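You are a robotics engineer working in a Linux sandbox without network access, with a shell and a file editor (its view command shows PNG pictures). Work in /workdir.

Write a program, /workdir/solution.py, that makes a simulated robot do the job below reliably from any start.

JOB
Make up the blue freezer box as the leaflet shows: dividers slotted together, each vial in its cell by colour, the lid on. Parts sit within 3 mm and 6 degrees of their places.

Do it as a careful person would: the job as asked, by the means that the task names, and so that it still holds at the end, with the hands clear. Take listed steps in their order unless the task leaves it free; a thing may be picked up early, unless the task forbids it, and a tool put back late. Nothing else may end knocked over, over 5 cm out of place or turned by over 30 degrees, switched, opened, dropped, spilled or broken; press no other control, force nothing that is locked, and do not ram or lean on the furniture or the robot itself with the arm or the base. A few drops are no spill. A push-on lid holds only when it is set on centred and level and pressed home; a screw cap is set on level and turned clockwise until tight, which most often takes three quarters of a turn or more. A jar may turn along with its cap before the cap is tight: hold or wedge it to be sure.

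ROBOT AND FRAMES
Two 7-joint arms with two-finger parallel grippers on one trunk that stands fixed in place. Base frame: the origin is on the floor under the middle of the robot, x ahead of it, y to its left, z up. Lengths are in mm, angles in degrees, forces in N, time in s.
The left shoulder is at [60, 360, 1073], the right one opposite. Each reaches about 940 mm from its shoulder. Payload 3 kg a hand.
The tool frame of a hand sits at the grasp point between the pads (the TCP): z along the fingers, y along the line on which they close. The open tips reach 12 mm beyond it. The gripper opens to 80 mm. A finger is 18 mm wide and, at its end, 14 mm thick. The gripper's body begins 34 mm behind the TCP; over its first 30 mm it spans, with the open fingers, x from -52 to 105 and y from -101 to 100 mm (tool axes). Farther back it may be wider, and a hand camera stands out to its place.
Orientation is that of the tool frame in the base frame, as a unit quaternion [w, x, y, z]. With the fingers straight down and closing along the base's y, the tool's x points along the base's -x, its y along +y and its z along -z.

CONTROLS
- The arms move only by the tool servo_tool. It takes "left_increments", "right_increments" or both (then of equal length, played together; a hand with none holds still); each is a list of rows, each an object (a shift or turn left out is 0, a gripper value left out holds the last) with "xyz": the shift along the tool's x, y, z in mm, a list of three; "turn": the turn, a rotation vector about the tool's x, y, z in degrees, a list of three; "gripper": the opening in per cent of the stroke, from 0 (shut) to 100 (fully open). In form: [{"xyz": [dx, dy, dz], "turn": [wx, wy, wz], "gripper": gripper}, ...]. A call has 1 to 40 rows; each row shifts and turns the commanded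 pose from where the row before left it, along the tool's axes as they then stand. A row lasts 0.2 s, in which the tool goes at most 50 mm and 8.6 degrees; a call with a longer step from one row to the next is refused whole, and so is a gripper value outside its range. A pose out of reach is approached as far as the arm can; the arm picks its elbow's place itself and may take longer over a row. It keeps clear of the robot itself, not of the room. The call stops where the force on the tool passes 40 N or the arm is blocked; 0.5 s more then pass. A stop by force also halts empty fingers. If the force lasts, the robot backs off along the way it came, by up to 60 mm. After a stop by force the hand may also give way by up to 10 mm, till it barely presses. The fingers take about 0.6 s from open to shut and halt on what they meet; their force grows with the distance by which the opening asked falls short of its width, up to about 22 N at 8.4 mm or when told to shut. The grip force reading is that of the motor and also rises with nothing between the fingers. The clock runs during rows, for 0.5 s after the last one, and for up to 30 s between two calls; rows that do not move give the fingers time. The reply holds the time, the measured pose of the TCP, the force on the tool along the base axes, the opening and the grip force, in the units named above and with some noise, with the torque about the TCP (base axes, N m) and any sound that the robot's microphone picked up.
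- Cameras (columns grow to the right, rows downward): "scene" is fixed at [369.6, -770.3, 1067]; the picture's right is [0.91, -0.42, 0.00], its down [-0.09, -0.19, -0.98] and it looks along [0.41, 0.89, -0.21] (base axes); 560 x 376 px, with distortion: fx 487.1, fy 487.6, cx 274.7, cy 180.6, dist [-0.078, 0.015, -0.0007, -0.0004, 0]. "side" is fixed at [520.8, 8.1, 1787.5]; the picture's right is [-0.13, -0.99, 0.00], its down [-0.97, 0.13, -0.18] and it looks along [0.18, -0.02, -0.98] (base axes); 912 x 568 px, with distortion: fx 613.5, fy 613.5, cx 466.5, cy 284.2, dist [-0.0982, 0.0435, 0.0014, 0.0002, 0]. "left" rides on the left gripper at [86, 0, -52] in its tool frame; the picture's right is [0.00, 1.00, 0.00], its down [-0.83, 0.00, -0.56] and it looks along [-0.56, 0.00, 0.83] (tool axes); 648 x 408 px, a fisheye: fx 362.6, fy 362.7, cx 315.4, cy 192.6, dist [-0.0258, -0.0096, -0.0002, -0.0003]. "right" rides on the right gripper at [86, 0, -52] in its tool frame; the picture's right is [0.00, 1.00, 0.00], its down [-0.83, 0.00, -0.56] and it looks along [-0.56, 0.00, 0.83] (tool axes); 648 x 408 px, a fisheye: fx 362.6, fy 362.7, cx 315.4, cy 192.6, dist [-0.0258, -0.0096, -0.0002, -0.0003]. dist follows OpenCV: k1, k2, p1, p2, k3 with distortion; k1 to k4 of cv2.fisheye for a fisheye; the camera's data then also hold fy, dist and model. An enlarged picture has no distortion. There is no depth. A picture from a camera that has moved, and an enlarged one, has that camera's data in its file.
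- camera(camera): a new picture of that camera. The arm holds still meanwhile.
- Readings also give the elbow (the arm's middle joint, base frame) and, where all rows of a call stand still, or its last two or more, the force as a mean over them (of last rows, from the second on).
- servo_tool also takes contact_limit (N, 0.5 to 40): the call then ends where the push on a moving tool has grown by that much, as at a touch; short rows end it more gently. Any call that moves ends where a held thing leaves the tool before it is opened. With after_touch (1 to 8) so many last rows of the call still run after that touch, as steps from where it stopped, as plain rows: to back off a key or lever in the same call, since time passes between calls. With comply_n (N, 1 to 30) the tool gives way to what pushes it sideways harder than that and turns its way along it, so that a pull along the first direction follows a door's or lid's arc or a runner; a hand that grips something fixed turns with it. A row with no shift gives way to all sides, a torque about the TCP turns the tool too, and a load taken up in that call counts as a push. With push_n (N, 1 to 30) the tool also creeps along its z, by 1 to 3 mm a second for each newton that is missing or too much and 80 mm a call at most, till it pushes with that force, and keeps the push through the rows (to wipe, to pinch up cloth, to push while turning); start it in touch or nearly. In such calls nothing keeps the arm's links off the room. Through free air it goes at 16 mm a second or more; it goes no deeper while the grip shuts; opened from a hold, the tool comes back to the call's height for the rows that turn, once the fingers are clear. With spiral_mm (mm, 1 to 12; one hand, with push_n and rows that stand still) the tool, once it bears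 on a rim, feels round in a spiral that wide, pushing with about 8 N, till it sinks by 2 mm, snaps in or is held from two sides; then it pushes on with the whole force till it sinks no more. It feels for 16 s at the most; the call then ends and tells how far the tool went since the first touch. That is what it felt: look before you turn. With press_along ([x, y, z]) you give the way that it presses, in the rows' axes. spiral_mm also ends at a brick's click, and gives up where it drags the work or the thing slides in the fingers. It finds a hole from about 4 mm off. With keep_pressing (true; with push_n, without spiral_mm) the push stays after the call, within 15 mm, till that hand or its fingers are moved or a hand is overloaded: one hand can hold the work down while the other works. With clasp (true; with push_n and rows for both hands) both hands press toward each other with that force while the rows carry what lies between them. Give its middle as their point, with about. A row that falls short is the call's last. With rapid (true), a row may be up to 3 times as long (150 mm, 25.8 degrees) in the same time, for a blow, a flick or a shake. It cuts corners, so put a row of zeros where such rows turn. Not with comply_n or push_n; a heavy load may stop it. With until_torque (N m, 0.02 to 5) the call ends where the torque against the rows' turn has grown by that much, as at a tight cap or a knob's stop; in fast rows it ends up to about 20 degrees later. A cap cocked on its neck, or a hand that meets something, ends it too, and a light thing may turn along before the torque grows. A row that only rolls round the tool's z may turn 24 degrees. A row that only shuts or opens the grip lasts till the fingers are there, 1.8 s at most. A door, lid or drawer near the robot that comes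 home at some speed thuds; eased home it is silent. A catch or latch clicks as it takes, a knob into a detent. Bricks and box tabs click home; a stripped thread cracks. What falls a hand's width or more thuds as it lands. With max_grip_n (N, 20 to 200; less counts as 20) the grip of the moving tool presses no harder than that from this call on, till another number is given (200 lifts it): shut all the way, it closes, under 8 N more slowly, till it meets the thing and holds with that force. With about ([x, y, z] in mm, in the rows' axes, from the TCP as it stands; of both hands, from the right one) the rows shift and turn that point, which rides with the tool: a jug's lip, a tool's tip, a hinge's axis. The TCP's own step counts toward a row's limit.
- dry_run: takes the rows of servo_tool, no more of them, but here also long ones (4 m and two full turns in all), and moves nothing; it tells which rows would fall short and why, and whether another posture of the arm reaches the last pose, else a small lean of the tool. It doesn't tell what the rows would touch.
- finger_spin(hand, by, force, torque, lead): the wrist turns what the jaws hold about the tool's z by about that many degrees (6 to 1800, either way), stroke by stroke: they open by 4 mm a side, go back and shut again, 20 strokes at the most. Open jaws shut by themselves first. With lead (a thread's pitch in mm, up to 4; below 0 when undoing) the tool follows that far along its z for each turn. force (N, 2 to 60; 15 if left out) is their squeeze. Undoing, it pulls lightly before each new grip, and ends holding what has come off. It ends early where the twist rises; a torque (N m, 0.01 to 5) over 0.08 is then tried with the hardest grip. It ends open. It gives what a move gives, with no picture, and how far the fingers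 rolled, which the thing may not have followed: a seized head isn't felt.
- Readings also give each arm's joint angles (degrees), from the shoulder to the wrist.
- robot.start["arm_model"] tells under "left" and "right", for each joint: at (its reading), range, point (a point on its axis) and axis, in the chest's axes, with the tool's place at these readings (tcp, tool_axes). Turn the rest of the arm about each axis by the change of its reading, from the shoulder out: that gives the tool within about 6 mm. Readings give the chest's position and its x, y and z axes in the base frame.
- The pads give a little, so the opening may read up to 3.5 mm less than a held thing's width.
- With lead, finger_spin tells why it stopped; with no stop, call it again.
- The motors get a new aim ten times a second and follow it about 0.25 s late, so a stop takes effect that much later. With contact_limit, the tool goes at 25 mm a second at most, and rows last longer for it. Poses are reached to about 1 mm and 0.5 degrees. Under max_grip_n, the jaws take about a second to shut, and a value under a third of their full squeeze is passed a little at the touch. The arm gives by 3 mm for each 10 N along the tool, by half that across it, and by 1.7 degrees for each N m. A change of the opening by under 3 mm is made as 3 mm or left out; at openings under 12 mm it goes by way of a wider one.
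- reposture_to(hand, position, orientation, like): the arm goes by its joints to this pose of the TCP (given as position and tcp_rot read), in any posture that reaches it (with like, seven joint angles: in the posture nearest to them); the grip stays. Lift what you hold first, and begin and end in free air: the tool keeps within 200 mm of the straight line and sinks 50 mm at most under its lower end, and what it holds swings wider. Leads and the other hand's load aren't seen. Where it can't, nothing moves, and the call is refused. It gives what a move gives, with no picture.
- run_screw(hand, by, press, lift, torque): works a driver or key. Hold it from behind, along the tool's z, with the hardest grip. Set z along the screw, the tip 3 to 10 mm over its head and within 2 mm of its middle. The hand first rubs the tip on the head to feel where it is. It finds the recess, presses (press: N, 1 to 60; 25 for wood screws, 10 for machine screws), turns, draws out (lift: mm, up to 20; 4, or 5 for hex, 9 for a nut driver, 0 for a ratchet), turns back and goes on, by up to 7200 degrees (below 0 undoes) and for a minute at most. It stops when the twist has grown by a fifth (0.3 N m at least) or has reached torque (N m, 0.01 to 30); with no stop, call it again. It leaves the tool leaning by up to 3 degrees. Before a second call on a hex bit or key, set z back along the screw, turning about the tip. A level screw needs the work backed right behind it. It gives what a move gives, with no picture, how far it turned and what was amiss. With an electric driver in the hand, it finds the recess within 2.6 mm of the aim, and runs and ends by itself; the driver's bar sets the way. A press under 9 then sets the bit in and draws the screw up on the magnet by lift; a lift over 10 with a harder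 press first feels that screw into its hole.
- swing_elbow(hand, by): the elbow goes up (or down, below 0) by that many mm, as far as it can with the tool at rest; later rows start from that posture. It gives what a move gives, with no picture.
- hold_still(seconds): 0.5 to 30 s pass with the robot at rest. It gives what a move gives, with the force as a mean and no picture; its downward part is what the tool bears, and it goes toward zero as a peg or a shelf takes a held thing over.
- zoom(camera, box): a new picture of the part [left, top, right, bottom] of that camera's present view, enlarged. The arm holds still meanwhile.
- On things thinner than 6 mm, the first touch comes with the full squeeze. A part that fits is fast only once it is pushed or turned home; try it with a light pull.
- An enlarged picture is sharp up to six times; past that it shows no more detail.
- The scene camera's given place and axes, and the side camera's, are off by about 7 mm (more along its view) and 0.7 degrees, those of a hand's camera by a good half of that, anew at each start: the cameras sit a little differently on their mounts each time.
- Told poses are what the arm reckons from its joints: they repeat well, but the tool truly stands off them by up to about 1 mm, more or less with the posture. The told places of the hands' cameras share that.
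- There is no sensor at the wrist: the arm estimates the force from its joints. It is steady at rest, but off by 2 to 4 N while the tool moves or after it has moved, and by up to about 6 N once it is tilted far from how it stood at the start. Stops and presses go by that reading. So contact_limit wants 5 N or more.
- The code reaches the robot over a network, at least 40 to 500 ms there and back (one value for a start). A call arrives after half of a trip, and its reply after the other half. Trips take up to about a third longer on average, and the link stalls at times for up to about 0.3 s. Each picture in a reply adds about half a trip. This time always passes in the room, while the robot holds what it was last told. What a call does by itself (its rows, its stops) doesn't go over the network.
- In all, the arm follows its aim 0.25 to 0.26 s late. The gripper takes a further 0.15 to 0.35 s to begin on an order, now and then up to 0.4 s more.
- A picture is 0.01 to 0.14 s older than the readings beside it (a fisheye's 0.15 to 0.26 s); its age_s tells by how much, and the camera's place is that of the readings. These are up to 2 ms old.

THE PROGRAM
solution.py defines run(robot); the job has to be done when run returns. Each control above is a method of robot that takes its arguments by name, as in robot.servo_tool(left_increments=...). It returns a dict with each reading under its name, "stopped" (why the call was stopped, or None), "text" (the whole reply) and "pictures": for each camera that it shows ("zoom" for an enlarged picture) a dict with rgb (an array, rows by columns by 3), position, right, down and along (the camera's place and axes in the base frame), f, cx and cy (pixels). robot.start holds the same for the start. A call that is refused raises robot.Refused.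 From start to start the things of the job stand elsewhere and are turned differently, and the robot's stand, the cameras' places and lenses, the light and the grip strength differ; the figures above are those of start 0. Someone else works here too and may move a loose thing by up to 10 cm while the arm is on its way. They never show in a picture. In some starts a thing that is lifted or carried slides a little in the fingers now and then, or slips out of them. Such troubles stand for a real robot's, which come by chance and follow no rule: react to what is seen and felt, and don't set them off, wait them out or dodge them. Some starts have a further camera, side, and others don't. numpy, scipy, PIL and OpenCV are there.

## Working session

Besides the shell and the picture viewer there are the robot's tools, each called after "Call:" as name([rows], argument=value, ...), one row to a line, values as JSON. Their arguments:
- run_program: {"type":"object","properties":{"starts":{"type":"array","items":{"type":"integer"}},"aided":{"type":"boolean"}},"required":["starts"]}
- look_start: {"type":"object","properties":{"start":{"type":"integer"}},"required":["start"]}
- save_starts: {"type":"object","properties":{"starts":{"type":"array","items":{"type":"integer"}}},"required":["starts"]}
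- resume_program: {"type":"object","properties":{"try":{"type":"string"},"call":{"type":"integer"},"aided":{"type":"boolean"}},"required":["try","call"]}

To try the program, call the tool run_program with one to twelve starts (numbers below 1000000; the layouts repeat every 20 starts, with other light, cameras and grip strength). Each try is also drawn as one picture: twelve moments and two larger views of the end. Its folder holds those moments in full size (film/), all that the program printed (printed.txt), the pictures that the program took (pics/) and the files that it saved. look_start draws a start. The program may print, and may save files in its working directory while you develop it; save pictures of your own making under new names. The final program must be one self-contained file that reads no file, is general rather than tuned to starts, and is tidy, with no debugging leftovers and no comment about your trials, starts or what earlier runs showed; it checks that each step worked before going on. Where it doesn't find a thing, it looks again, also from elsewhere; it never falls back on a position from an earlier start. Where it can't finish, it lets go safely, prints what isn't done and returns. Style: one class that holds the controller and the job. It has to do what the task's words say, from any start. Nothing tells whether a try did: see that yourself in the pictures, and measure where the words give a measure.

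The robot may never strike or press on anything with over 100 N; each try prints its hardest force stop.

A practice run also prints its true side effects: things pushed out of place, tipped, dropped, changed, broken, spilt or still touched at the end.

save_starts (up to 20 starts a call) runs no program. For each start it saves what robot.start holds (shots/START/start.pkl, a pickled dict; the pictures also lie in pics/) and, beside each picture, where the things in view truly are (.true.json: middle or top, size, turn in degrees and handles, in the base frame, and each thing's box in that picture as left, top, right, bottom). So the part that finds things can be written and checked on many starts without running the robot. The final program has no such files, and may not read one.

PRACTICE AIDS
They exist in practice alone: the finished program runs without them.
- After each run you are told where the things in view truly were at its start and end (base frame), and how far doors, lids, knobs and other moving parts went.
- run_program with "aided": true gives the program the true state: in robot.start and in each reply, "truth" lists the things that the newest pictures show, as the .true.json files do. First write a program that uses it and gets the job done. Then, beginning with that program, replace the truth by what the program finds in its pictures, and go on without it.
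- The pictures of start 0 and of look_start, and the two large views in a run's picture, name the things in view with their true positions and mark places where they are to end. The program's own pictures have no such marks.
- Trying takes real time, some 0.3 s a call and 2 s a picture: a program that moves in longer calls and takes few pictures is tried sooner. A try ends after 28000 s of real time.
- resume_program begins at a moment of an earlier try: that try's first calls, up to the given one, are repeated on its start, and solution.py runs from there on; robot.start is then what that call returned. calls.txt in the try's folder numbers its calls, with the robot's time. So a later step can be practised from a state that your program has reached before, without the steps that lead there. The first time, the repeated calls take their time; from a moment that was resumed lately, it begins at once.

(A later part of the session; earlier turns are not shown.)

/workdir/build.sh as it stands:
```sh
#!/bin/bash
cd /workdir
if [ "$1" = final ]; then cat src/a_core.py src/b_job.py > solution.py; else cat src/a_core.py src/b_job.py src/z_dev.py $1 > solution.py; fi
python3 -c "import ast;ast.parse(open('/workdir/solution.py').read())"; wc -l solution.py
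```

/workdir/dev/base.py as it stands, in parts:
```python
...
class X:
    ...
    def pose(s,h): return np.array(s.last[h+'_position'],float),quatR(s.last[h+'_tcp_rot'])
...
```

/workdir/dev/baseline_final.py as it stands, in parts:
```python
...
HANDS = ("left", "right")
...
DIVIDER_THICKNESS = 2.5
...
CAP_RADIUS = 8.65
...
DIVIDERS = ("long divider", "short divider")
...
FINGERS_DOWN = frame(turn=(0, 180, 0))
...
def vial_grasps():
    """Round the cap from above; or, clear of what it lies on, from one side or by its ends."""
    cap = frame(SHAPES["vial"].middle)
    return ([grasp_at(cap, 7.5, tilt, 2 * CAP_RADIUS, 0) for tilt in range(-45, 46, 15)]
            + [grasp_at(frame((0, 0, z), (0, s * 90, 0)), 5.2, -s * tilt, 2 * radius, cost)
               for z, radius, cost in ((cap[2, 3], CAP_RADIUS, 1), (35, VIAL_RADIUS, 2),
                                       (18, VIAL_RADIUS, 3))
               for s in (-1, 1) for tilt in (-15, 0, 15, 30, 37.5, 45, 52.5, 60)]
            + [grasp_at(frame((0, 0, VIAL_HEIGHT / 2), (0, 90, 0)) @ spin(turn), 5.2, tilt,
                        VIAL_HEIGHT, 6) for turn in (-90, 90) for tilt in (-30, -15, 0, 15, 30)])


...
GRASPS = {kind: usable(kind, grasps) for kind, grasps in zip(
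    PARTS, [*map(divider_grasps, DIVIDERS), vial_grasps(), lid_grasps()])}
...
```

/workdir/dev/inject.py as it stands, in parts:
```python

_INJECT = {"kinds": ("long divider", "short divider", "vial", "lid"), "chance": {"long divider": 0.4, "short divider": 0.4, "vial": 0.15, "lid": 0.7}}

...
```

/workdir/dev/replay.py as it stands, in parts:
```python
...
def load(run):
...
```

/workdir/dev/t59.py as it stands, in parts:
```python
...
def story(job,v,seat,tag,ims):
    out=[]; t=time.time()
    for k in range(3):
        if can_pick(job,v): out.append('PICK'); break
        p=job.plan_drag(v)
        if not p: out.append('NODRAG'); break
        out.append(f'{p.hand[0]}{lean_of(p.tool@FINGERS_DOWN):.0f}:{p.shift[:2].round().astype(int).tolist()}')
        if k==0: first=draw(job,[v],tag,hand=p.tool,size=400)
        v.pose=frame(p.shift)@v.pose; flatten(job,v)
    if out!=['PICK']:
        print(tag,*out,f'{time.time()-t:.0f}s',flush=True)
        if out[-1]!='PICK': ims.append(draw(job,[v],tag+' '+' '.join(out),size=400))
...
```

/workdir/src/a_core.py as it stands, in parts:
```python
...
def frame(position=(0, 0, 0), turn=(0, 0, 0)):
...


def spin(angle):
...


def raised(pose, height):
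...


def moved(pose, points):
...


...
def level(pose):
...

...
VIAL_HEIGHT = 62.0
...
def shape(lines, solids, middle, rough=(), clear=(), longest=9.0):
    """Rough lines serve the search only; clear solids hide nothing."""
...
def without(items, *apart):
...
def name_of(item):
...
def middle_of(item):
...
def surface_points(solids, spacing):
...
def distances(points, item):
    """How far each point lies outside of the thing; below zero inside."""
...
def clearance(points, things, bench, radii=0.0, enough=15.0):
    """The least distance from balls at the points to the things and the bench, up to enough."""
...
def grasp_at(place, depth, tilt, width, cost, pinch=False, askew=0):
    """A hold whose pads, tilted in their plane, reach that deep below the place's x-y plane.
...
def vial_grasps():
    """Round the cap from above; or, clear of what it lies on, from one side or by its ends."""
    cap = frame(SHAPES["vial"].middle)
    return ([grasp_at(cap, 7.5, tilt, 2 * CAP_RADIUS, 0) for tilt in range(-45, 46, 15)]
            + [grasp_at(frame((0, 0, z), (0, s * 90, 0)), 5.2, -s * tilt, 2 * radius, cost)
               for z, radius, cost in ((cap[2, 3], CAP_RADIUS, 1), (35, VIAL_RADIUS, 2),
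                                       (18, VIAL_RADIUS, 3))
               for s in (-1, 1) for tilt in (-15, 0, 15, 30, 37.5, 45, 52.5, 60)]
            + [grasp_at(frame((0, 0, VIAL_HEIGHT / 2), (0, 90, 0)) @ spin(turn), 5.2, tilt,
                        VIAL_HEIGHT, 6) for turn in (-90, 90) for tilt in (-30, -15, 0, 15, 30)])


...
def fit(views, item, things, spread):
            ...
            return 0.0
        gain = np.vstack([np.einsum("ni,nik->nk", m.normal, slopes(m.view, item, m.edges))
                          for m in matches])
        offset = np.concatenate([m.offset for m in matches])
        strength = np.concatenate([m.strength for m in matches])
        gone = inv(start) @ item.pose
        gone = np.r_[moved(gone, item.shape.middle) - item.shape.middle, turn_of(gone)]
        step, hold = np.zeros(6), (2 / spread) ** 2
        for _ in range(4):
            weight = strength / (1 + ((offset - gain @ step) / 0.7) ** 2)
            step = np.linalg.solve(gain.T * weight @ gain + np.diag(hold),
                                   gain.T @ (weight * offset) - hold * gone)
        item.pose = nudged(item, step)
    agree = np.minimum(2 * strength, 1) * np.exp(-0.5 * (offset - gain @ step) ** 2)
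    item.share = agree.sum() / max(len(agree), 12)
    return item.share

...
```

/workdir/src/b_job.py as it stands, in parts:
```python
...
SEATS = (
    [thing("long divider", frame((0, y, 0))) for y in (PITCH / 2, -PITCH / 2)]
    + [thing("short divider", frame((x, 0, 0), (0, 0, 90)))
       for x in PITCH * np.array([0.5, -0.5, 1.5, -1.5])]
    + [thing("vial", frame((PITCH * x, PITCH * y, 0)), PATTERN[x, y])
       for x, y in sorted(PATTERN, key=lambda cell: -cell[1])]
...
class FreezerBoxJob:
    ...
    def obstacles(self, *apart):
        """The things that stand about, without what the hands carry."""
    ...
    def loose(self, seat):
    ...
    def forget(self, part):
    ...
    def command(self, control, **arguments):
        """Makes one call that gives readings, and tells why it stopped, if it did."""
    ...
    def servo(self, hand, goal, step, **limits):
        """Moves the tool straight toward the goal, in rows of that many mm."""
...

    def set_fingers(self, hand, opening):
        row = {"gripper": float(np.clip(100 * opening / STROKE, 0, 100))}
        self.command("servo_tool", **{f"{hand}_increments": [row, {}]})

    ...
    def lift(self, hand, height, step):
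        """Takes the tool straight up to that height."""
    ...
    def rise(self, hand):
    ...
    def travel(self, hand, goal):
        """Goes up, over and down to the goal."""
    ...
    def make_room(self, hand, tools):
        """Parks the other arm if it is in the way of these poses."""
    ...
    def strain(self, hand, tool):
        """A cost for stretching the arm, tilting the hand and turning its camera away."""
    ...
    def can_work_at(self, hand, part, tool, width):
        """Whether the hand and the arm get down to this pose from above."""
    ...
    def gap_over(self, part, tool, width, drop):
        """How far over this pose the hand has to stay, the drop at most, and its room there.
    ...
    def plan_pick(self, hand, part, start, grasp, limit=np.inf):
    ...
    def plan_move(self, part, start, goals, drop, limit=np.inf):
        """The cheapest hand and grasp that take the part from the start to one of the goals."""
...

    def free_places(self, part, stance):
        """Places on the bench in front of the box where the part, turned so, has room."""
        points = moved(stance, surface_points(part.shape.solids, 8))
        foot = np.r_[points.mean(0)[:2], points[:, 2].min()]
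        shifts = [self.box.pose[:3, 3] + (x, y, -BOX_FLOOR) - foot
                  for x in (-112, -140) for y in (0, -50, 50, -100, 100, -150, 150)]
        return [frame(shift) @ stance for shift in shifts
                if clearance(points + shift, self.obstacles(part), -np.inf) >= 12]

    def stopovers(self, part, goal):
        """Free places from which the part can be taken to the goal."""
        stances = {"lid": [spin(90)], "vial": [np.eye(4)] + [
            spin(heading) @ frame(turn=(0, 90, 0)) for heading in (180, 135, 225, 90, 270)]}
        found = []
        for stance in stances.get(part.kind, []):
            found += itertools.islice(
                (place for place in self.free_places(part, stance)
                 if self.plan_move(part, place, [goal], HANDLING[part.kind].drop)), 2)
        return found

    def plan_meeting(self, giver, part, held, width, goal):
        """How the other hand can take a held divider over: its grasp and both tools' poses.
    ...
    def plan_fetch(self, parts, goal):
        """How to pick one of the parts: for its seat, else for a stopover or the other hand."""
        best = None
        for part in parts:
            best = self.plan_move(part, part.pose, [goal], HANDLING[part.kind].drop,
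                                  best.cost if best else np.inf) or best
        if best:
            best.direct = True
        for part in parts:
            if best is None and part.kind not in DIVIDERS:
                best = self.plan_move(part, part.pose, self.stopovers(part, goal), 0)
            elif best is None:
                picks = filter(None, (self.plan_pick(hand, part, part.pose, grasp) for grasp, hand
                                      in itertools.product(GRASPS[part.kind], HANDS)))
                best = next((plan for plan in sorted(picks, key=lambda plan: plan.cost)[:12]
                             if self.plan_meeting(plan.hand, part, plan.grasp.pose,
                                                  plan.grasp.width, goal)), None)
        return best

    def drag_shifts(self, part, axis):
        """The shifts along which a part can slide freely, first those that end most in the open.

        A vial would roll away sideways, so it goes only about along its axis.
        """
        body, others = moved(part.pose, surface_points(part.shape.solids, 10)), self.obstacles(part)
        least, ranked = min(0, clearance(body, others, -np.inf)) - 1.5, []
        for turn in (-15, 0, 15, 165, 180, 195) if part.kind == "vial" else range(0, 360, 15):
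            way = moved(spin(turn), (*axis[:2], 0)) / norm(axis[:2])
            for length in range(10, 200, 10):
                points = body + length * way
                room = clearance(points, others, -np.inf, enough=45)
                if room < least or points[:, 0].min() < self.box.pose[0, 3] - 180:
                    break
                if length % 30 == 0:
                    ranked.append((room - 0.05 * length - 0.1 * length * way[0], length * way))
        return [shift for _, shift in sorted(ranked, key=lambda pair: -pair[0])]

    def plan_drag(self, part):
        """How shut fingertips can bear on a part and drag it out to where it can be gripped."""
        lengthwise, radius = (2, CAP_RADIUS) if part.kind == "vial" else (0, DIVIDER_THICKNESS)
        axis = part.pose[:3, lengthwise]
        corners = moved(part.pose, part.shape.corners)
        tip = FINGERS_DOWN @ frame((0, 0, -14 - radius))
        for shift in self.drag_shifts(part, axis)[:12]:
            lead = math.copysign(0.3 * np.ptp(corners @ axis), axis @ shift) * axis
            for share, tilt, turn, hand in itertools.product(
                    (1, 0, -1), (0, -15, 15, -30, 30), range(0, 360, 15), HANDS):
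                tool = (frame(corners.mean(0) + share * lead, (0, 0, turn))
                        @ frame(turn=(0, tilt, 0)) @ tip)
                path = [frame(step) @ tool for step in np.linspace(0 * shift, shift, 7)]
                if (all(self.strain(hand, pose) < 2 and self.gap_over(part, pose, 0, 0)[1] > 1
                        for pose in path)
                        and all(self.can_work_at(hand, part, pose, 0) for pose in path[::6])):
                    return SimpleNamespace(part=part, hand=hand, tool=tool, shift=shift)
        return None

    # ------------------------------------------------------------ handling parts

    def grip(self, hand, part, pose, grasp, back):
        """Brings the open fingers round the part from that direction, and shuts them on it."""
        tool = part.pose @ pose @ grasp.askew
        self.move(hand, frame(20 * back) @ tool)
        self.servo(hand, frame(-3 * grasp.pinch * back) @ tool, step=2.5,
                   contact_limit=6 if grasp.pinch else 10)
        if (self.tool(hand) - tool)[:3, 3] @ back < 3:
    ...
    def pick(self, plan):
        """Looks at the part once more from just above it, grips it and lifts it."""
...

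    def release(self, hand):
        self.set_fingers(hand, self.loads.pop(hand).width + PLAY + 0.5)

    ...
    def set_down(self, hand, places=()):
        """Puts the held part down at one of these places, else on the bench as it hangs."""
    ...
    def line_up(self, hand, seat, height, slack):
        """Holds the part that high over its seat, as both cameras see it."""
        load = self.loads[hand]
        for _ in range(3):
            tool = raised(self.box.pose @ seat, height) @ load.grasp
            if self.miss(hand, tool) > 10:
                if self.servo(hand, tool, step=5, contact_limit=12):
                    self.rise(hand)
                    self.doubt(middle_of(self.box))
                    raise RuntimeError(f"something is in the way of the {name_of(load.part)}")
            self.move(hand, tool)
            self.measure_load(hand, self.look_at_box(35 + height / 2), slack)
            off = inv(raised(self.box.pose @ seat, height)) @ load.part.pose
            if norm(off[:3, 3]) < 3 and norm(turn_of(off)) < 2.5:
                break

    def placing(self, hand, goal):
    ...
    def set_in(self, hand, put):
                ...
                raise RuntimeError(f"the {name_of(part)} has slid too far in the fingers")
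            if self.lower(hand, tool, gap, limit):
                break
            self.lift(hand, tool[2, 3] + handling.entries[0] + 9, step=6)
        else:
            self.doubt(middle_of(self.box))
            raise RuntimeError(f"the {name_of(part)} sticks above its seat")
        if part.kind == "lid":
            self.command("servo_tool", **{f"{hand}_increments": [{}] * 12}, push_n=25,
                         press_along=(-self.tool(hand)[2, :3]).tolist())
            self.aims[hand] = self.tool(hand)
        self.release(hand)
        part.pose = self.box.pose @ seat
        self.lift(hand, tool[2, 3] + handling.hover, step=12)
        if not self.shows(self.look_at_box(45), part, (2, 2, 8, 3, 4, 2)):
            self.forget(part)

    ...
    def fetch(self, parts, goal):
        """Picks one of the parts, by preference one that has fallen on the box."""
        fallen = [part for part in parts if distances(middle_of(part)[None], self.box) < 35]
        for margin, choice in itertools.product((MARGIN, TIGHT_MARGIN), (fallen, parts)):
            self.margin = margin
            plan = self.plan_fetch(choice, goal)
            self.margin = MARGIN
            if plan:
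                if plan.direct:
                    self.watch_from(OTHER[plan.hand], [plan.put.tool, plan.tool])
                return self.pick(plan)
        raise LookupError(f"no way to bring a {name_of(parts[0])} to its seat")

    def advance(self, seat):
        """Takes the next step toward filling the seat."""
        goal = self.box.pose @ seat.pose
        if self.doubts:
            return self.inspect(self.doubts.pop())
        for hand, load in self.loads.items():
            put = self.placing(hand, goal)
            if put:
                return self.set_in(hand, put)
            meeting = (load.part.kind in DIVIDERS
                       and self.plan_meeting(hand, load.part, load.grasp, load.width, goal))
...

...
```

View /tmp/m.png

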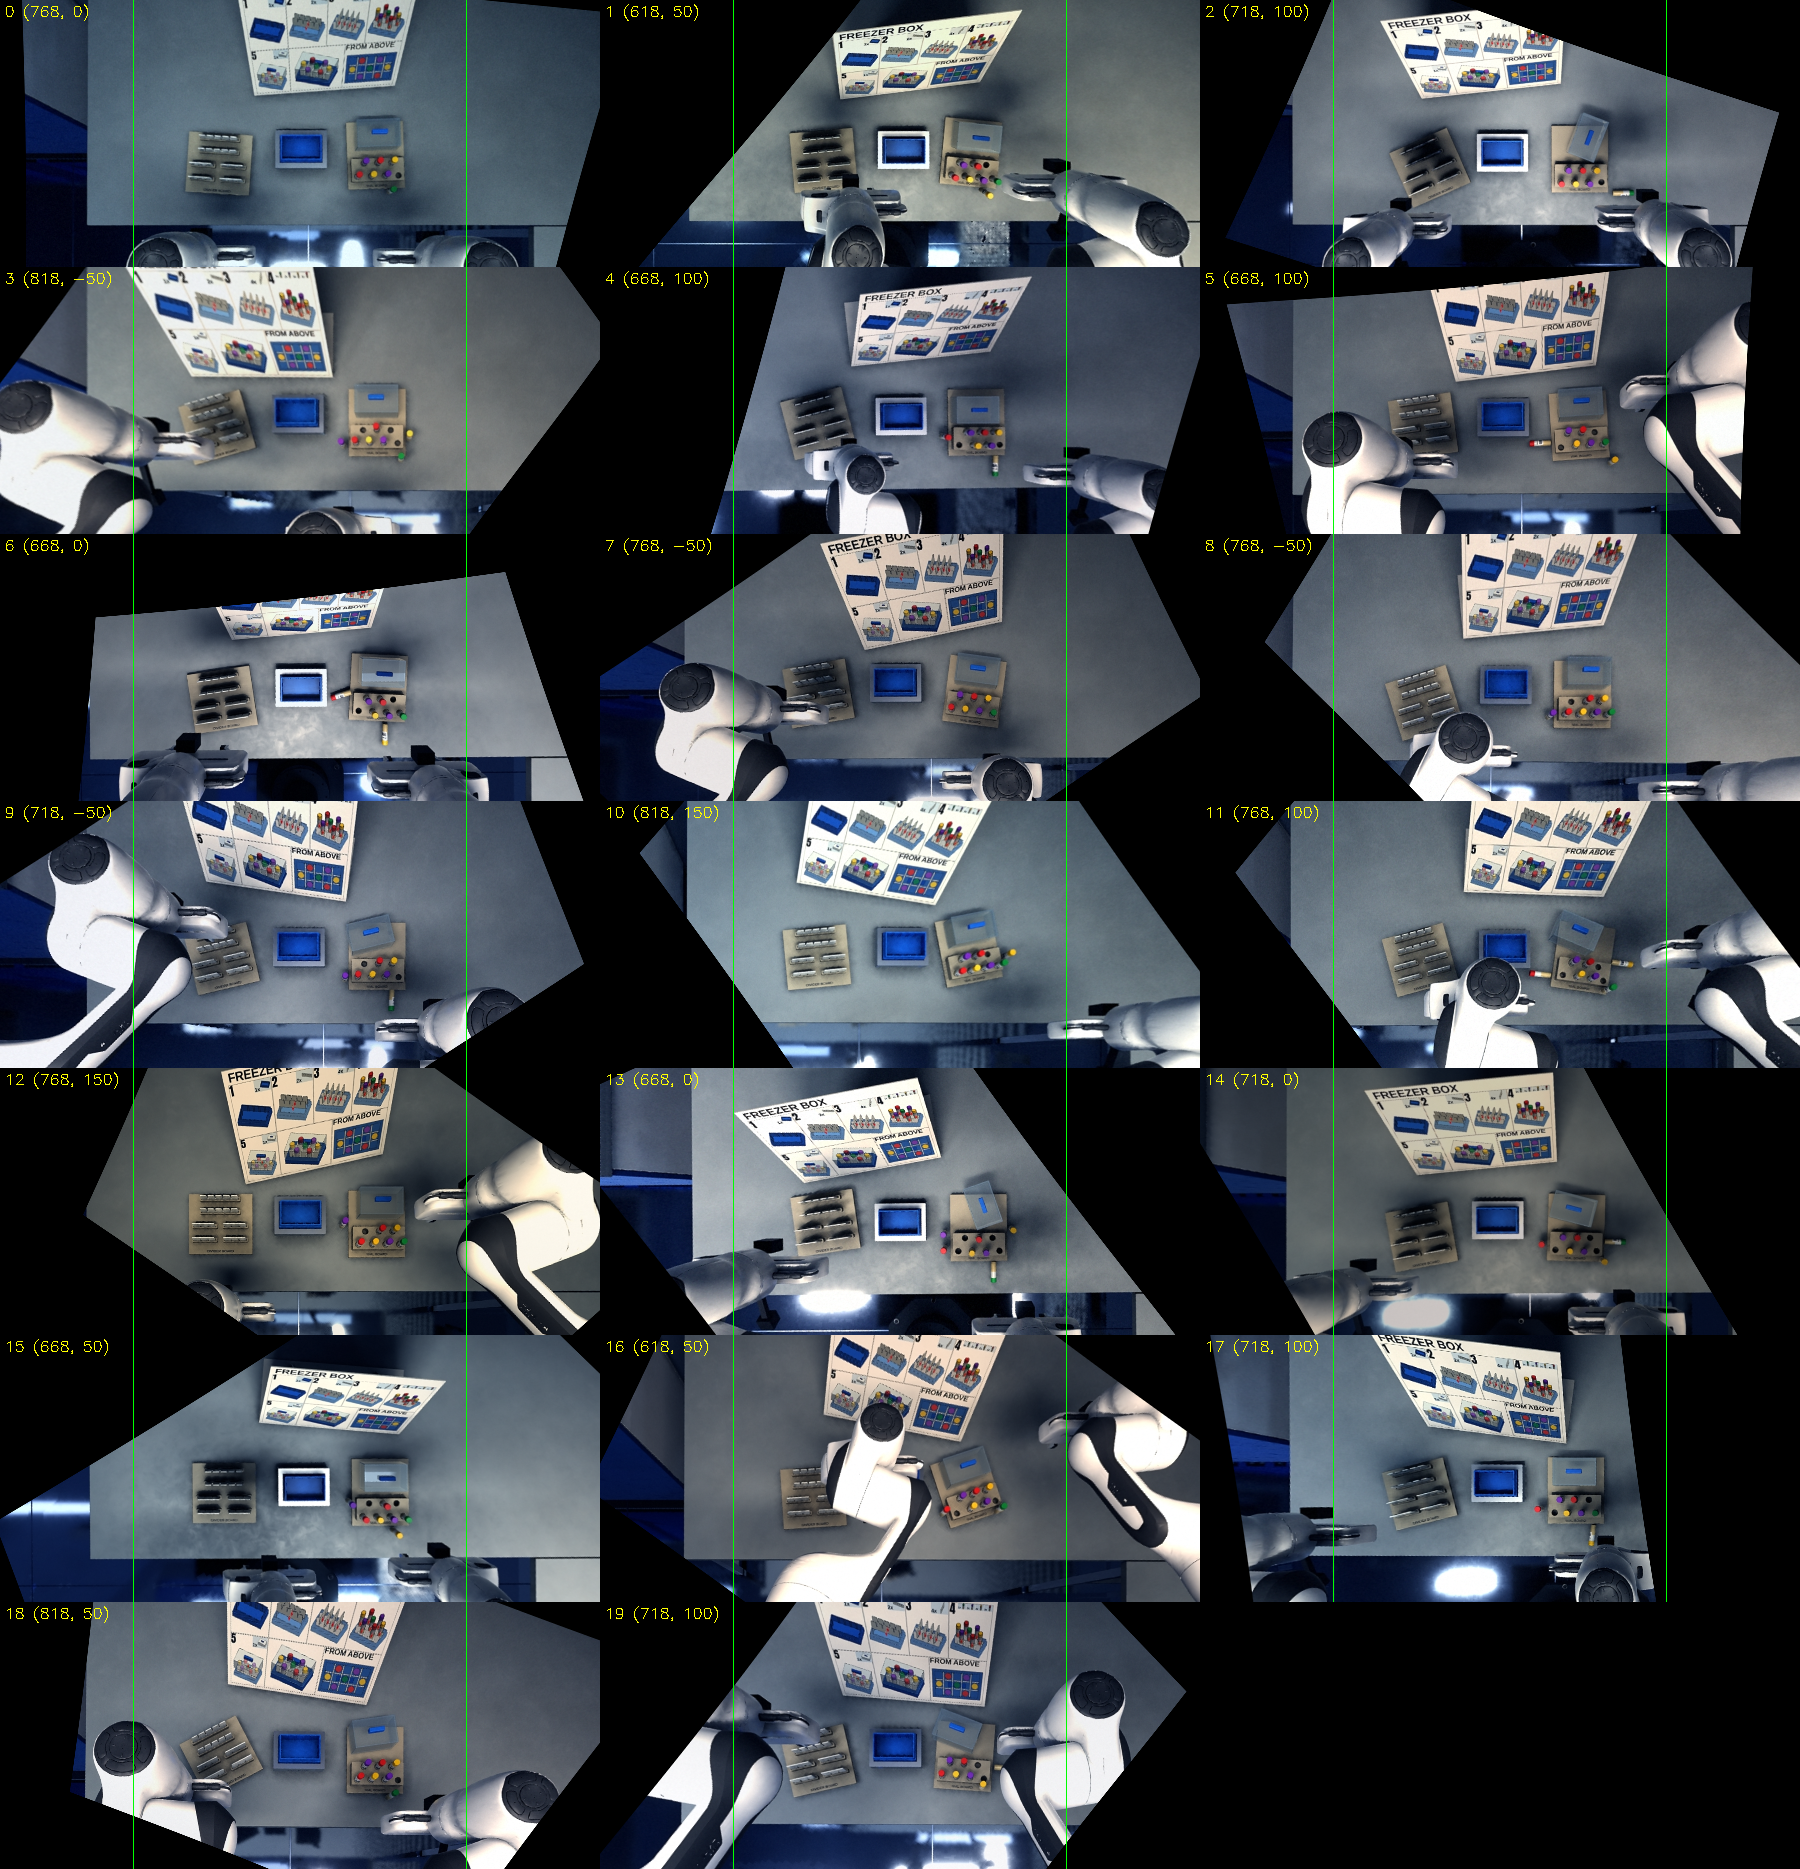

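```bash
cd /workdir; python3 - <<'EOF'
p='src/b_job.py'; s=open(p).read()
def rep(a,b,n=1):
    global s
    assert s.count(a)==n,(a,s.count(a))
    s=s.replace(a,b)
old=s[s.index("    def drag_shifts(self"):s.index("    def plan_drag(self")]
rep(old,'''    def drag_shifts(self, part, axis):
        """The shifts along which a part can slide freely, first those that end most in the open.

        A vial would roll away sideways, so it goes only about along its axis.
        """
        body = moved(raised(part.pose, 3), surface_points(part.shape.solids * (1, 0, 1), 5))
        ranked = []
        for turn in (-15, 0, 15, 165, 180, 195) if part.kind == "vial" else range(0, 360, 15):
            way = moved(spin(turn), (*axis[:2], 0)) / norm(axis[:2])
            for length in range(10, 190, 10):
                points = body + length * way
                room = clearance(points, self.obstacles(part), -np.inf, enough=45)
                if room < -1.2 or points[:, 0].min() < self.box.pose[0, 3] - 180:
                    break
                if length % 30 == 0:
                    ranked.append((room - 0.1 * length * way[0], length * way))
        return [shift for _, shift in sorted(ranked, key=lambda pair: -pair[0])]

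''')
rep('''    def free_places(self, part, stance):
        """Places on the bench in front of the box where the part, turned so, has room."""
''','''    def free_places(self, part, stance, lanes=(0, -50, 50, -100, 100, -150, 150)):
        """Places along the front of the bench where the part, turned so, has room."""
''')
rep('''                  for x in (-112, -140) for y in (0, -50, 50, -100, 100, -150, 150)]''','''                  for x in (-112, -140) for y in lanes]''')
rep('''    def stopovers(self, part, goal):''','''    def places_aside(self, part):
        return self.free_places(part, level(part.pose), lanes=(-430, -500))

    def stopovers(self, part, goal):''')
rep('''    def set_fingers(self, hand, opening):''','''    def press(self, hand, force, shift=(0, 0, 0)):
        """Bears straight down with that force, while the tool goes along the shift."""
        axes, count = self.tool(hand)[:3, :3], 8 + int(norm(shift) / 7)
        rows = [{}] * 4 + [{"xyz": (shift @ axes / count).tolist()}] * count
        self.command("servo_tool", **{f"{hand}_increments": rows}, push_n=force,
                     press_along=(-axes[2]).tolist())
        self.aims[hand] = self.tool(hand)

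    def set_fingers(self, hand, opening):''')
rep('''            self.command("servo_tool", **{f"{hand}_increments": [{}] * 12}, push_n=25,
                         press_along=(-self.tool(hand)[2, :3]).tolist())
            self.aims[hand] = self.tool(hand)
''','''            self.press(hand, 25)
''')
rep('''    def release(self, hand):''','''    def drag(self, plan):
        """Drags the part under the shut fingertips. Where it ends has to be looked at."""
        hand, part, tool = plan.hand, plan.part, plan.tool
        self.make_room(hand, [tool, frame(plan.shift) @ tool])
        self.rise(hand)
        self.set_fingers(hand, 0)
        self.travel(hand, raised(tool, 20))
        self.servo(hand, raised(tool, -8), step=2.5, contact_limit=6)
        self.press(hand, 9, plan.shift)
        part.pose = frame(0.8 * plan.shift) @ part.pose
        self.forget(part)
        self.lift(hand, tool[2, 3] + 30, step=8)

    def release(self, hand):''')
rep('''        raise LookupError(f"no way to bring a {name_of(parts[0])} to its seat")
''','''        return self.uncover(parts[0])

    def uncover(self, part):
        """Makes way to a part that can't be gripped: takes the lid away, or drags the part out."""
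        for lid in without(self.loose(SEATS[-1]), part):
            plan = self.plan_move(lid, lid.pose, self.places_aside(lid), 0)
            if plan and distances(middle_of(part)[None], lid) < 100:
                return self.pick(plan)
        plan = self.plan_drag(part)
        if plan:
            return self.drag(plan)
        self.forget(part)
        raise RuntimeError(f"there is no way to get at the {name_of(part)}")
''')
rep('''        for hand, load in self.loads.items():
            put = self.placing(hand, goal)
''','''        for hand, load in self.loads.items():
            if name_of(load.part) != name_of(seat):
                return self.set_down(hand, self.places_aside(load.part))
            put = self.placing(hand, goal)
''')
open(p,'w').write(s)
p='src/a_core.py'; s=open(p).read()
rep('''            + [grasp_at(frame((0, 0, VIAL_HEIGHT / 2), (0, 90, 0)) @ spin(turn), 5.2, tilt,
                        VIAL_HEIGHT, 6) for turn in (-90, 90) for tilt in (-30, -15, 0, 15, 30)])''',
'''            + [grasp_at(frame((0, 0, VIAL_HEIGHT / 2), (0, 90, 0)) @ spin(turn), depth, tilt,
                        VIAL_HEIGHT, cost) for depth, cost in ((5.2, 6), (-3, 8))
               for turn in (-90, 90) for tilt in (-30, -15, 0, 15, 30)])''')
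open(p,'w').write(s)
EOF
cd dev; python3 - <<'EOF'
s=open('t59.py').read()
s=s.replace("""        p=job.plan_drag(v)
""","""        lid=job.loose(SEATS[-1])
        if lid and distances(middle_of(v)[None],lid[0])<100:
            lid=lid[0]; p=job.plan_move(lid,lid.pose,job.places_aside(lid),0)
            if p: lid.pose=p.put.tool@inv(p.grasp.pose); out.append('LID'); continue
            out.append('nolidplan')
        p=job.plan_drag(v)
""").replace('range(3)','range(4)')
open('t59.py','w').write(s)
EOF
(timeout 560 python3 t59.py channel_vial 0 50 > /tmp/b.txt 2>&1 & (timeout 200 python3 t59.py runs;  timeout 350 python3 t59.py alley_divider 0 24)  > /tmp/a.txt 2>&1 ; wait); cat /tmp/a.txt /tmp/b.txt
```

```text
104 l0:[-42, 175] PICK 2s
107 l0:[-29, 178] PICK 1s
115 l0:[1, 180] PICK 2s
110 NODRAG 3s
105 NODRAG 7s
101 LID PICK 6s
112 LID l15:[18, 24] l15:[-24, -18] PICK 9s
118 LID PICK 1s
0/12 l0:[3, 180] PICK 1s
1/10 l0:[-27, 178] PICK 1s
2/5 l0:[-5, 180] PICK 1s
4/18 l0:[-83, 160] PICK 1s
6/10 l0:[-28, 178] PICK 1s
10/19 l0:[-48, 173] PICK 1s
11/2 l0:[-60, 170] PICK 1s
15/13 l0:[0, -30] l0:[0, 30] l0:[0, -30] l0:[0, 30] 6s
16/11 l15:[44, -143] PICK 1s
18/7 l30:[34, -83] NODRAG 5s
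19/8 l0:[-54, 172] PICK 2s
20/5 l0:[-24, 178] PICK 1s
21/15 l0:[-14, 179] PICK 1s
22/7 l0:[-21, 179] PICK 1s
23/13 l0:[-6, 180] PICK 1s
3/1 LID PICK 7s
6/10 LID NODRAG 3s
7/12 LID PICK 2s
9/17 NODRAG 5s
10/19 LID r30:[57, -19] PICK 10s
16/11 LID PICK 4s
17/16 LID PICK 13s
19/8 LID PICK 1s
25/3 LID r15:[-30, -1] r0:[-146, 33] PICK 2s
26/9 LID PICK 2s
30/4 LID PICK 6s
32/3 LID PICK 1s
34/0 LID PICK 2s
36/3 LID PICK 1s
38/9 LID PICK 2s
40/14 LID PICK 4s
41/19 LID PICK 10s
44/2 LID PICK 3s
45/11 LID PICK 2s
46/18 LID r15:[-26, -15] PICK 10s
```

```bash
cd /workdir; python3 - <<'EOF'
p='src/b_job.py'; s=open(p).read()
old=s[s.index("    def plan_drag(self"):s.index("    # ------------------------------------------------------------ handling parts")]
s=s.replace(old,'''    def plan_drag(self, part):
        """How shut fingertips can bear on a part and drag it out to where it can be gripped."""
        lengthwise, radius = (2, CAP_RADIUS) if part.kind == "vial" else (0, DIVIDER_THICKNESS)
        axis, corners = part.pose[:3, lengthwise], moved(part.pose, part.shape.corners)
        points = corners.mean(0) + np.outer((-0.4, -0.2, 0, 0.2, 0.4), axis) * np.ptp(corners @ axis)
        tools = [frame(point, (0, 0, turn)) @ frame(turn=(0, tilt, 0)) @ FINGERS_DOWN
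                 @ frame((0, 0, -14 - radius)) for tilt in (0, -15, 15, -30, 30)
                 for point in points for turn in range(0, 360, 15)]

        def is_free(hand, tool):
            return self.strain(hand, tool) < 2 and self.gap_over(part, tool, 0, 0)[1] > 1

        holds = [hold for hold in itertools.product(HANDS, tools) if is_free(*hold)]
        for shift in self.drag_shifts(part, axis):
            lead = corners.mean(0) + 20 * shift / norm(shift)
            for hand, tool in sorted(holds, key=lambda hold: norm(hold[1][:3, 3] - lead)
                                     + 20 * self.strain(*hold)):
                path = [frame(step) @ tool for step in np.linspace(shift, 0 * shift, 9)]
                if (all(is_free(hand, pose) for pose in path)
                        and all(self.can_work_at(hand, part, pose, 0) for pose in path[::8])):
                    return SimpleNamespace(part=part, hand=hand, tool=tool, shift=shift)
        return None

''')
open(p,'w').write(s)
EOF
cd dev; (timeout 560 python3 t59.py flat_long 0 60 > /tmp/b.txt 2>&1 & (timeout 200 python3 t59.py runs;  timeout 350 python3 t59.py alley_divider 0 24)  > /tmp/a.txt 2>&1 ; wait); cat /tmp/a.txt /tmp/b.txt
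```

```text
104 l0:[-42, 175] PICK 3s
107 l0:[-29, 178] PICK 1s
115 l0:[1, 180] PICK 3s
110 l30:[14, 27] PICK 1s
105 l0:[-11, 89] PICK 3s
101 LID PICK 6s
112 LID l15:[24, 18] l15:[-28, -11] PICK 8s
118 LID PICK 1s
0/12 l0:[3, 180] PICK 2s
1/10 l15:[-27, 178] PICK 2s
2/5 l0:[-5, 180] PICK 2s
4/18 l15:[-83, 160] PICK 1s
6/10 l0:[-28, 178] PICK 1s
10/19 l0:[-48, 173] PICK 2s
11/2 l0:[-60, 170] PICK 2s
15/13 l0:[0, -30] l0:[0, 30] l0:[0, -30] l0:[0, 30] 10s
16/11 l15:[44, -143] PICK 1s
18/7 l30:[34, -83] NODRAG 2s
19/8 l0:[-54, 172] PICK 2s
20/5 l0:[-24, 178] PICK 2s
21/15 l0:[-14, 179] PICK 2s
22/7 l0:[-21, 179] PICK 2s
23/13 l0:[-6, 180] PICK 2s
6/8 l15:[-2, 180] PICK 2s
11/2 l15:[1, 30] l15:[6, 180] PICK 2s
14/3 NODRAG 0s
16/10 NODRAG 0s
19/11 l0:[-34, -49] PICK 2s
22/15 l15:[13, -119] l15:[-3, 30] r15:[3, -30] l15:[-3, 30] 8s
25/10 l0:[-120, -2] PICK 2s
26/17 l15:[-26, 14] l15:[2, -60] l15:[-1, 30] l15:[1, -30] 3s
27/0 l30:[28, 178] l30:[-19, 179] PICK 2s
30/2 l15:[19, 179] l15:[-28, 178] PICK 2s
31/10 LID NODRAG 0s
36/7 NODRAG 1s
41/13 l15:[-8, 60] l15:[4, -30] l15:[-4, 30] l15:[4, -30] 8s
42/1 l0:[-10, 120] PICK 2s
44/13 l15:[2, -30] l15:[-2, 30] l15:[2, -30] l15:[-2, 30] 8s
45/18 NODRAG 0s
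49/0 l15:[28, 178] l30:[-165, 73] PICK 2s
50/15 l0:[9, 28] l15:[-2, -30] l0:[2, 30] l15:[-2, -30] 8s
52/19 l15:[-5, 180] PICK 2s
53/15 l0:[30, 177] PICK 2s
57/1 l0:[13, 180] PICK 1s
```

View /tmp/m_flat_long.png

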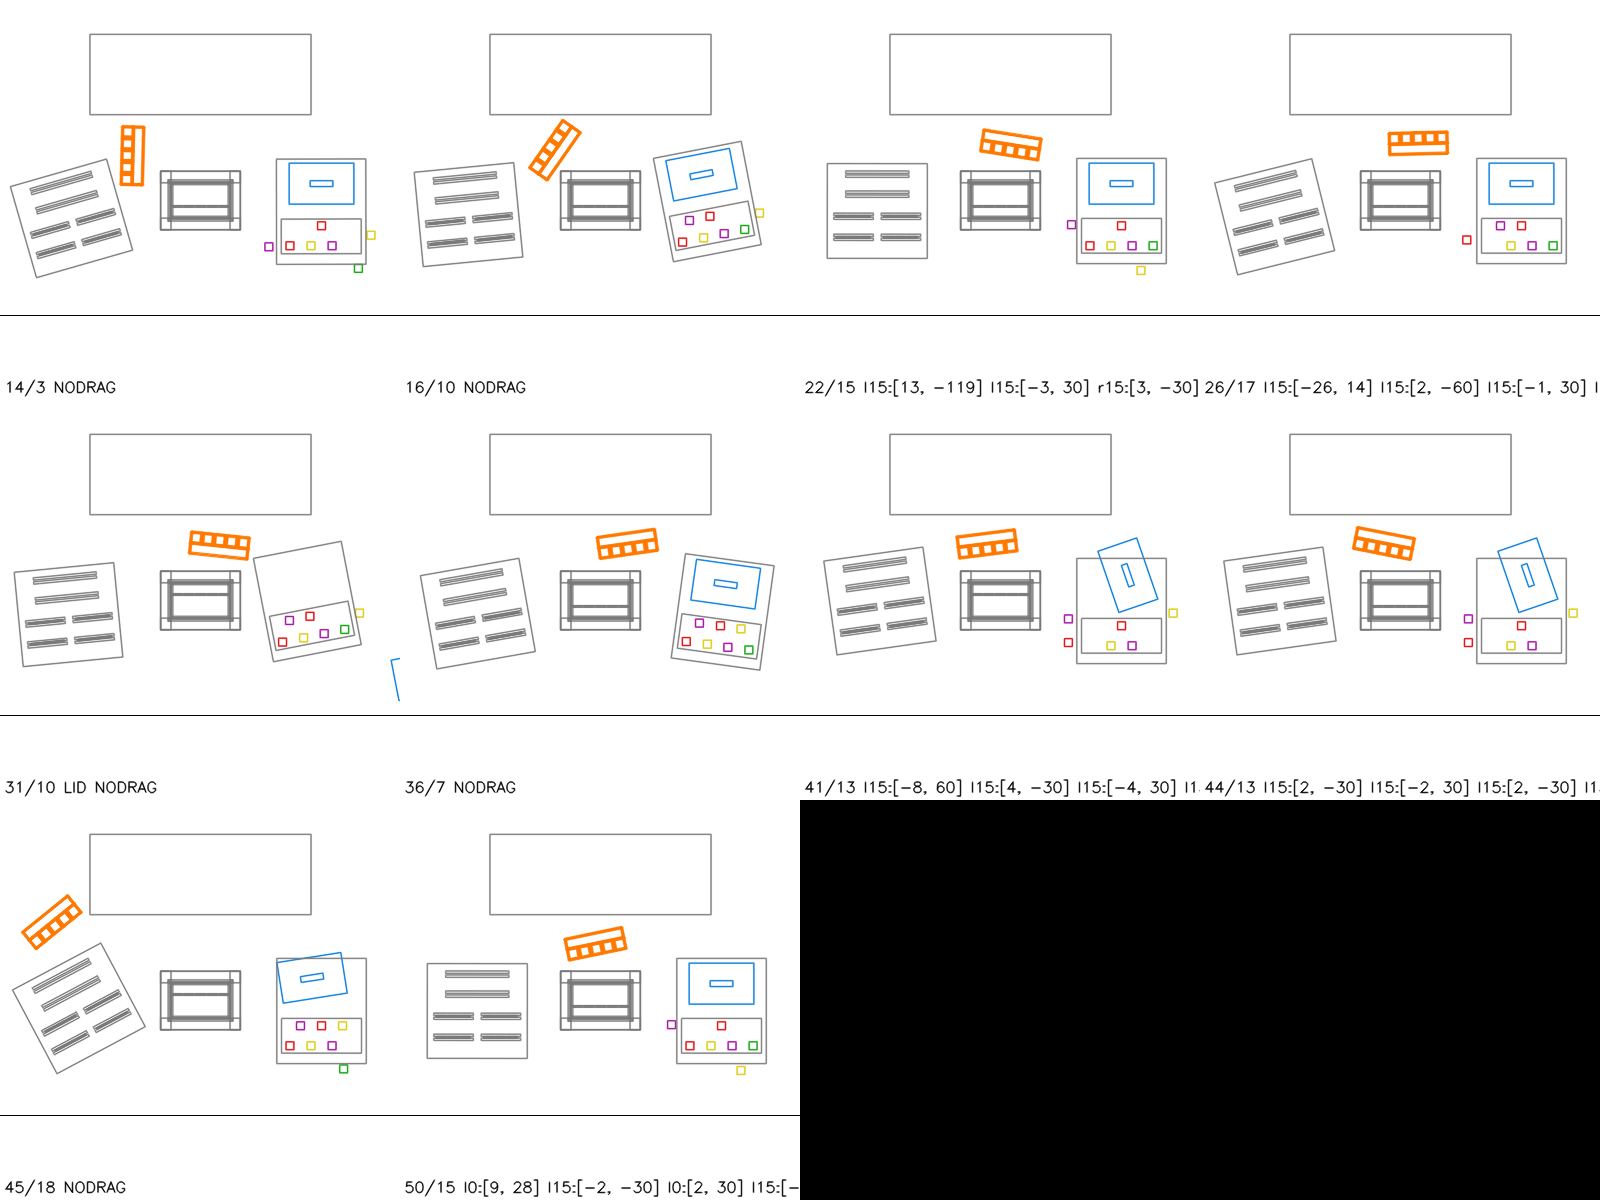

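```bash
cd /workdir; python3 - <<'EOF'
p='src/b_job.py'; s=open(p).read()
def rep(a,b,n=1):
    global s
    assert s.count(a)==n,(a,s.count(a))
    s=s.replace(a,b)
old=s[s.index("        ranked = []\n        for turn in (-15"):s.index("        return [shift for _, shift in sorted(ranked")]
rep(old,'''        others, ranked = self.obstacles(part), []
        for turn in (-15, 0, 15, 165, 180, 195) if part.kind == "vial" else range(0, 360, 15):
            way = moved(spin(turn), (*axis[:2], 0)) / norm(axis[:2])
            for length in range(10, 190, 10):
                points = body + length * way
                room = clearance(points, others, -np.inf, enough=25)
                if room < -1.2 or points[:, 0].min() < self.box.pose[0, 3] - 180:
                    break
                if length % 30 == 0:
                    above = clearance(points[::20] + (0, 0, 50), others, -np.inf, enough=100)
                    ranked.append((room + 0.4 * above + 0.1 * length * (1 - way[0]), length * way))
''')
rep("for tilt in (0, -15, 15, -30, 30)\n                 for point","for tilt in range(-45, 46, 15)\n                 for point")
rep("self.strain(hand, tool) < 2 and","self.strain(hand, tool) < np.inf and")
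open(p,'w').write(s)
EOF
cd dev; (timeout 560 python3 t59.py flat_long 0 60 > /tmp/b.txt 2>&1 & (timeout 200 python3 t59.py runs;  timeout 350 python3 t59.py alley_divider 0 24 | grep -v ' l[0-9]*:\[[-0-9, ]*\] PICK')  > /tmp/a.txt 2>&1 ; wait); cat /tmp/a.txt /tmp/b.txt
```

```text
104 l0:[-42, 175] PICK 3s
107 l0:[-29, 178] PICK 1s
115 l0:[1, 180] PICK 3s
110 l30:[30, 1] l30:[25, 16] l30:[25, 117] l30:[-25, -117] 3s
105 l0:[-11, 89] PICK 4s
101 LID PICK 6s
112 LID l15:[24, 18] l15:[18, 24] l15:[-18, -24] 10s
118 LID PICK 1s
15/13 l0:[0, -30] l0:[0, 60] l0:[0, -60] l0:[0, 60] 12s
18/7 l30:[57, -139] NODRAG 2s
6/8 l15:[45, 174] l30:[-129, 126] PICK 3s
11/2 l15:[-4, -120] l15:[6, 180] l15:[6, 180] PICK 3s
14/3 NODRAG 0s
16/10 l30:[-25, 17] l30:[25, -17] l30:[-25, 17] l30:[25, -17] 2s
19/11 l0:[-31, -85] PICK 2s
22/15 l0:[28, 178] PICK 3s
25/10 l0:[-120, -2] PICK 2s
26/17 l15:[-17, 58] l15:[-5, 180] PICK 2s
27/0 l30:[28, 178] l30:[-19, 179] PICK 2s
30/2 l15:[19, 179] l15:[19, 179] PICK 2s
31/10 LID NODRAG 0s
36/7 NODRAG 1s
41/13 l15:[-8, 60] l15:[8, -60] l15:[-8, 60] l15:[8, -60] 10s
42/1 l0:[-10, 120] PICK 3s
44/13 l15:[6, -90] r15:[-8, 120] l15:[8, -120] r15:[-8, 120] 10s
45/18 NODRAG 0s
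49/0 l30:[73, 165] l30:[-140, 113] PICK 2s
50/15 l0:[10, 180] l0:[56, 171] PICK 5s
52/19 l15:[42, 175] l30:[-131, 124] PICK 3s
53/15 l0:[75, 164] PICK 2s
57/1 l0:[59, 170] PICK 2s
```

```bash
cd /workdir; python3 - <<'EOF'
p='src/b_job.py'; s=open(p).read()
old=s[s.index("        if best:\n            best.direct = True\n"):s.index("    def drag_shifts(self")]
s=s.replace(old,'''        if best:
            best.direct = True
            return best
        for part in parts:
            picks = sorted(filter(None, (self.plan_pick(hand, part, part.pose, grasp)
                                         for grasp in GRASPS[part.kind] for hand in HANDS)),
                           key=lambda plan: plan.cost)
            if part.kind in DIVIDERS:
                best = next((plan for plan in picks[:12] if self.plan_meeting(
                    plan.hand, part, plan.grasp.pose, plan.grasp.width, goal)), None)
            elif picks:
                best = self.plan_move(part, part.pose, self.stopovers(part, goal), 0)
            if best:
                break
        return best

''')
open(p,'w').write(s)
EOF
sed -i 's/"long divider": 0.4, "short divider": 0.4, "vial": 0.15, "lid": 0.7/"long divider": 0.5, "short divider": 0.5, "vial": 0.25, "lid": 0.7/' dev/inject.py; ./build.sh dev/inject.py; cd dev; python3 plan_all.py 3 6 10 11 | cut -c1-260
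```

```text
2133 solution.py
3 (818, -50) lo:RELAY l15c0.7(9s) lo:l30/30g15c11.1 sh:l30/30g10c6.8 sh:l30/30g15c6.2 sh:l45/45g15c8.5 sh:l30/30g15c5.5 vi:r30/30g0c1.7 vi:r30/30g0c1.9 vi:r15/15g0c2.7 vi:r30/30g0c2.4 vi:r15/15g0c0.7 vi:r15/15g0c2.1 vi:r15/15g0c1.9 li:r15/15g0c2.3 22s
6 (668, 0) [red lies 135] [yellow lies 150] lo:l0/0g6c2.1 lo:l0/0g15c3.3 sh:r0/0g12c2.7 sh:l0/0g15c3.1 sh:l0/0g15c3.2 sh:l0/0g15c3.1 vi:r0/0g0c0.6(5s) vi:r0/0g0c0.0 vi:r0/0g0c0.6 vi:r0/0g0c0.5 vi:r44/45g2c7.2 vi:r0/0g0c0.5 vi:RELAY r9/0g0c9.4(69s) li:r0/0g0c0.
10 (818, 150) lo:l15/15g6c5.0 lo:l16/15g15c10.5 sh:l15/15g12c3.3 sh:l15/15g15c3.7 sh:l15/15g15c3.7 sh:l15/15g15c3.7 vi:l15/15g0c0.5 vi:l15/15g0c1.9 vi:l30/30g6c4.6 vi:l15/15g0c0.5 vi:r45/45g0c5.4 vi:l15/15g0c3.4 vi:l30/30g6c3.8 li:RELAY r45/45g0c4.7 15s
11 (768, 100) [red lies 30] [yellow lies 15] lo:l0/0g6c2.1 lo:l0/0g15c3.4 sh:l0/0g12c2.8 sh:l0/0g15c3.1 sh:l0/0g15c3.3 sh:l0/0g15c3.1 vi:l30/30g0c2.7 vi:l15/15g0c0.7 vi:l15/15g0c1.9 vi:l15/15g0c0.7 vi:RELAY r14/15g0c6.1(60s) vi:l15/15g0c1.9 vi:RELAY r1/0g0c5.3
```

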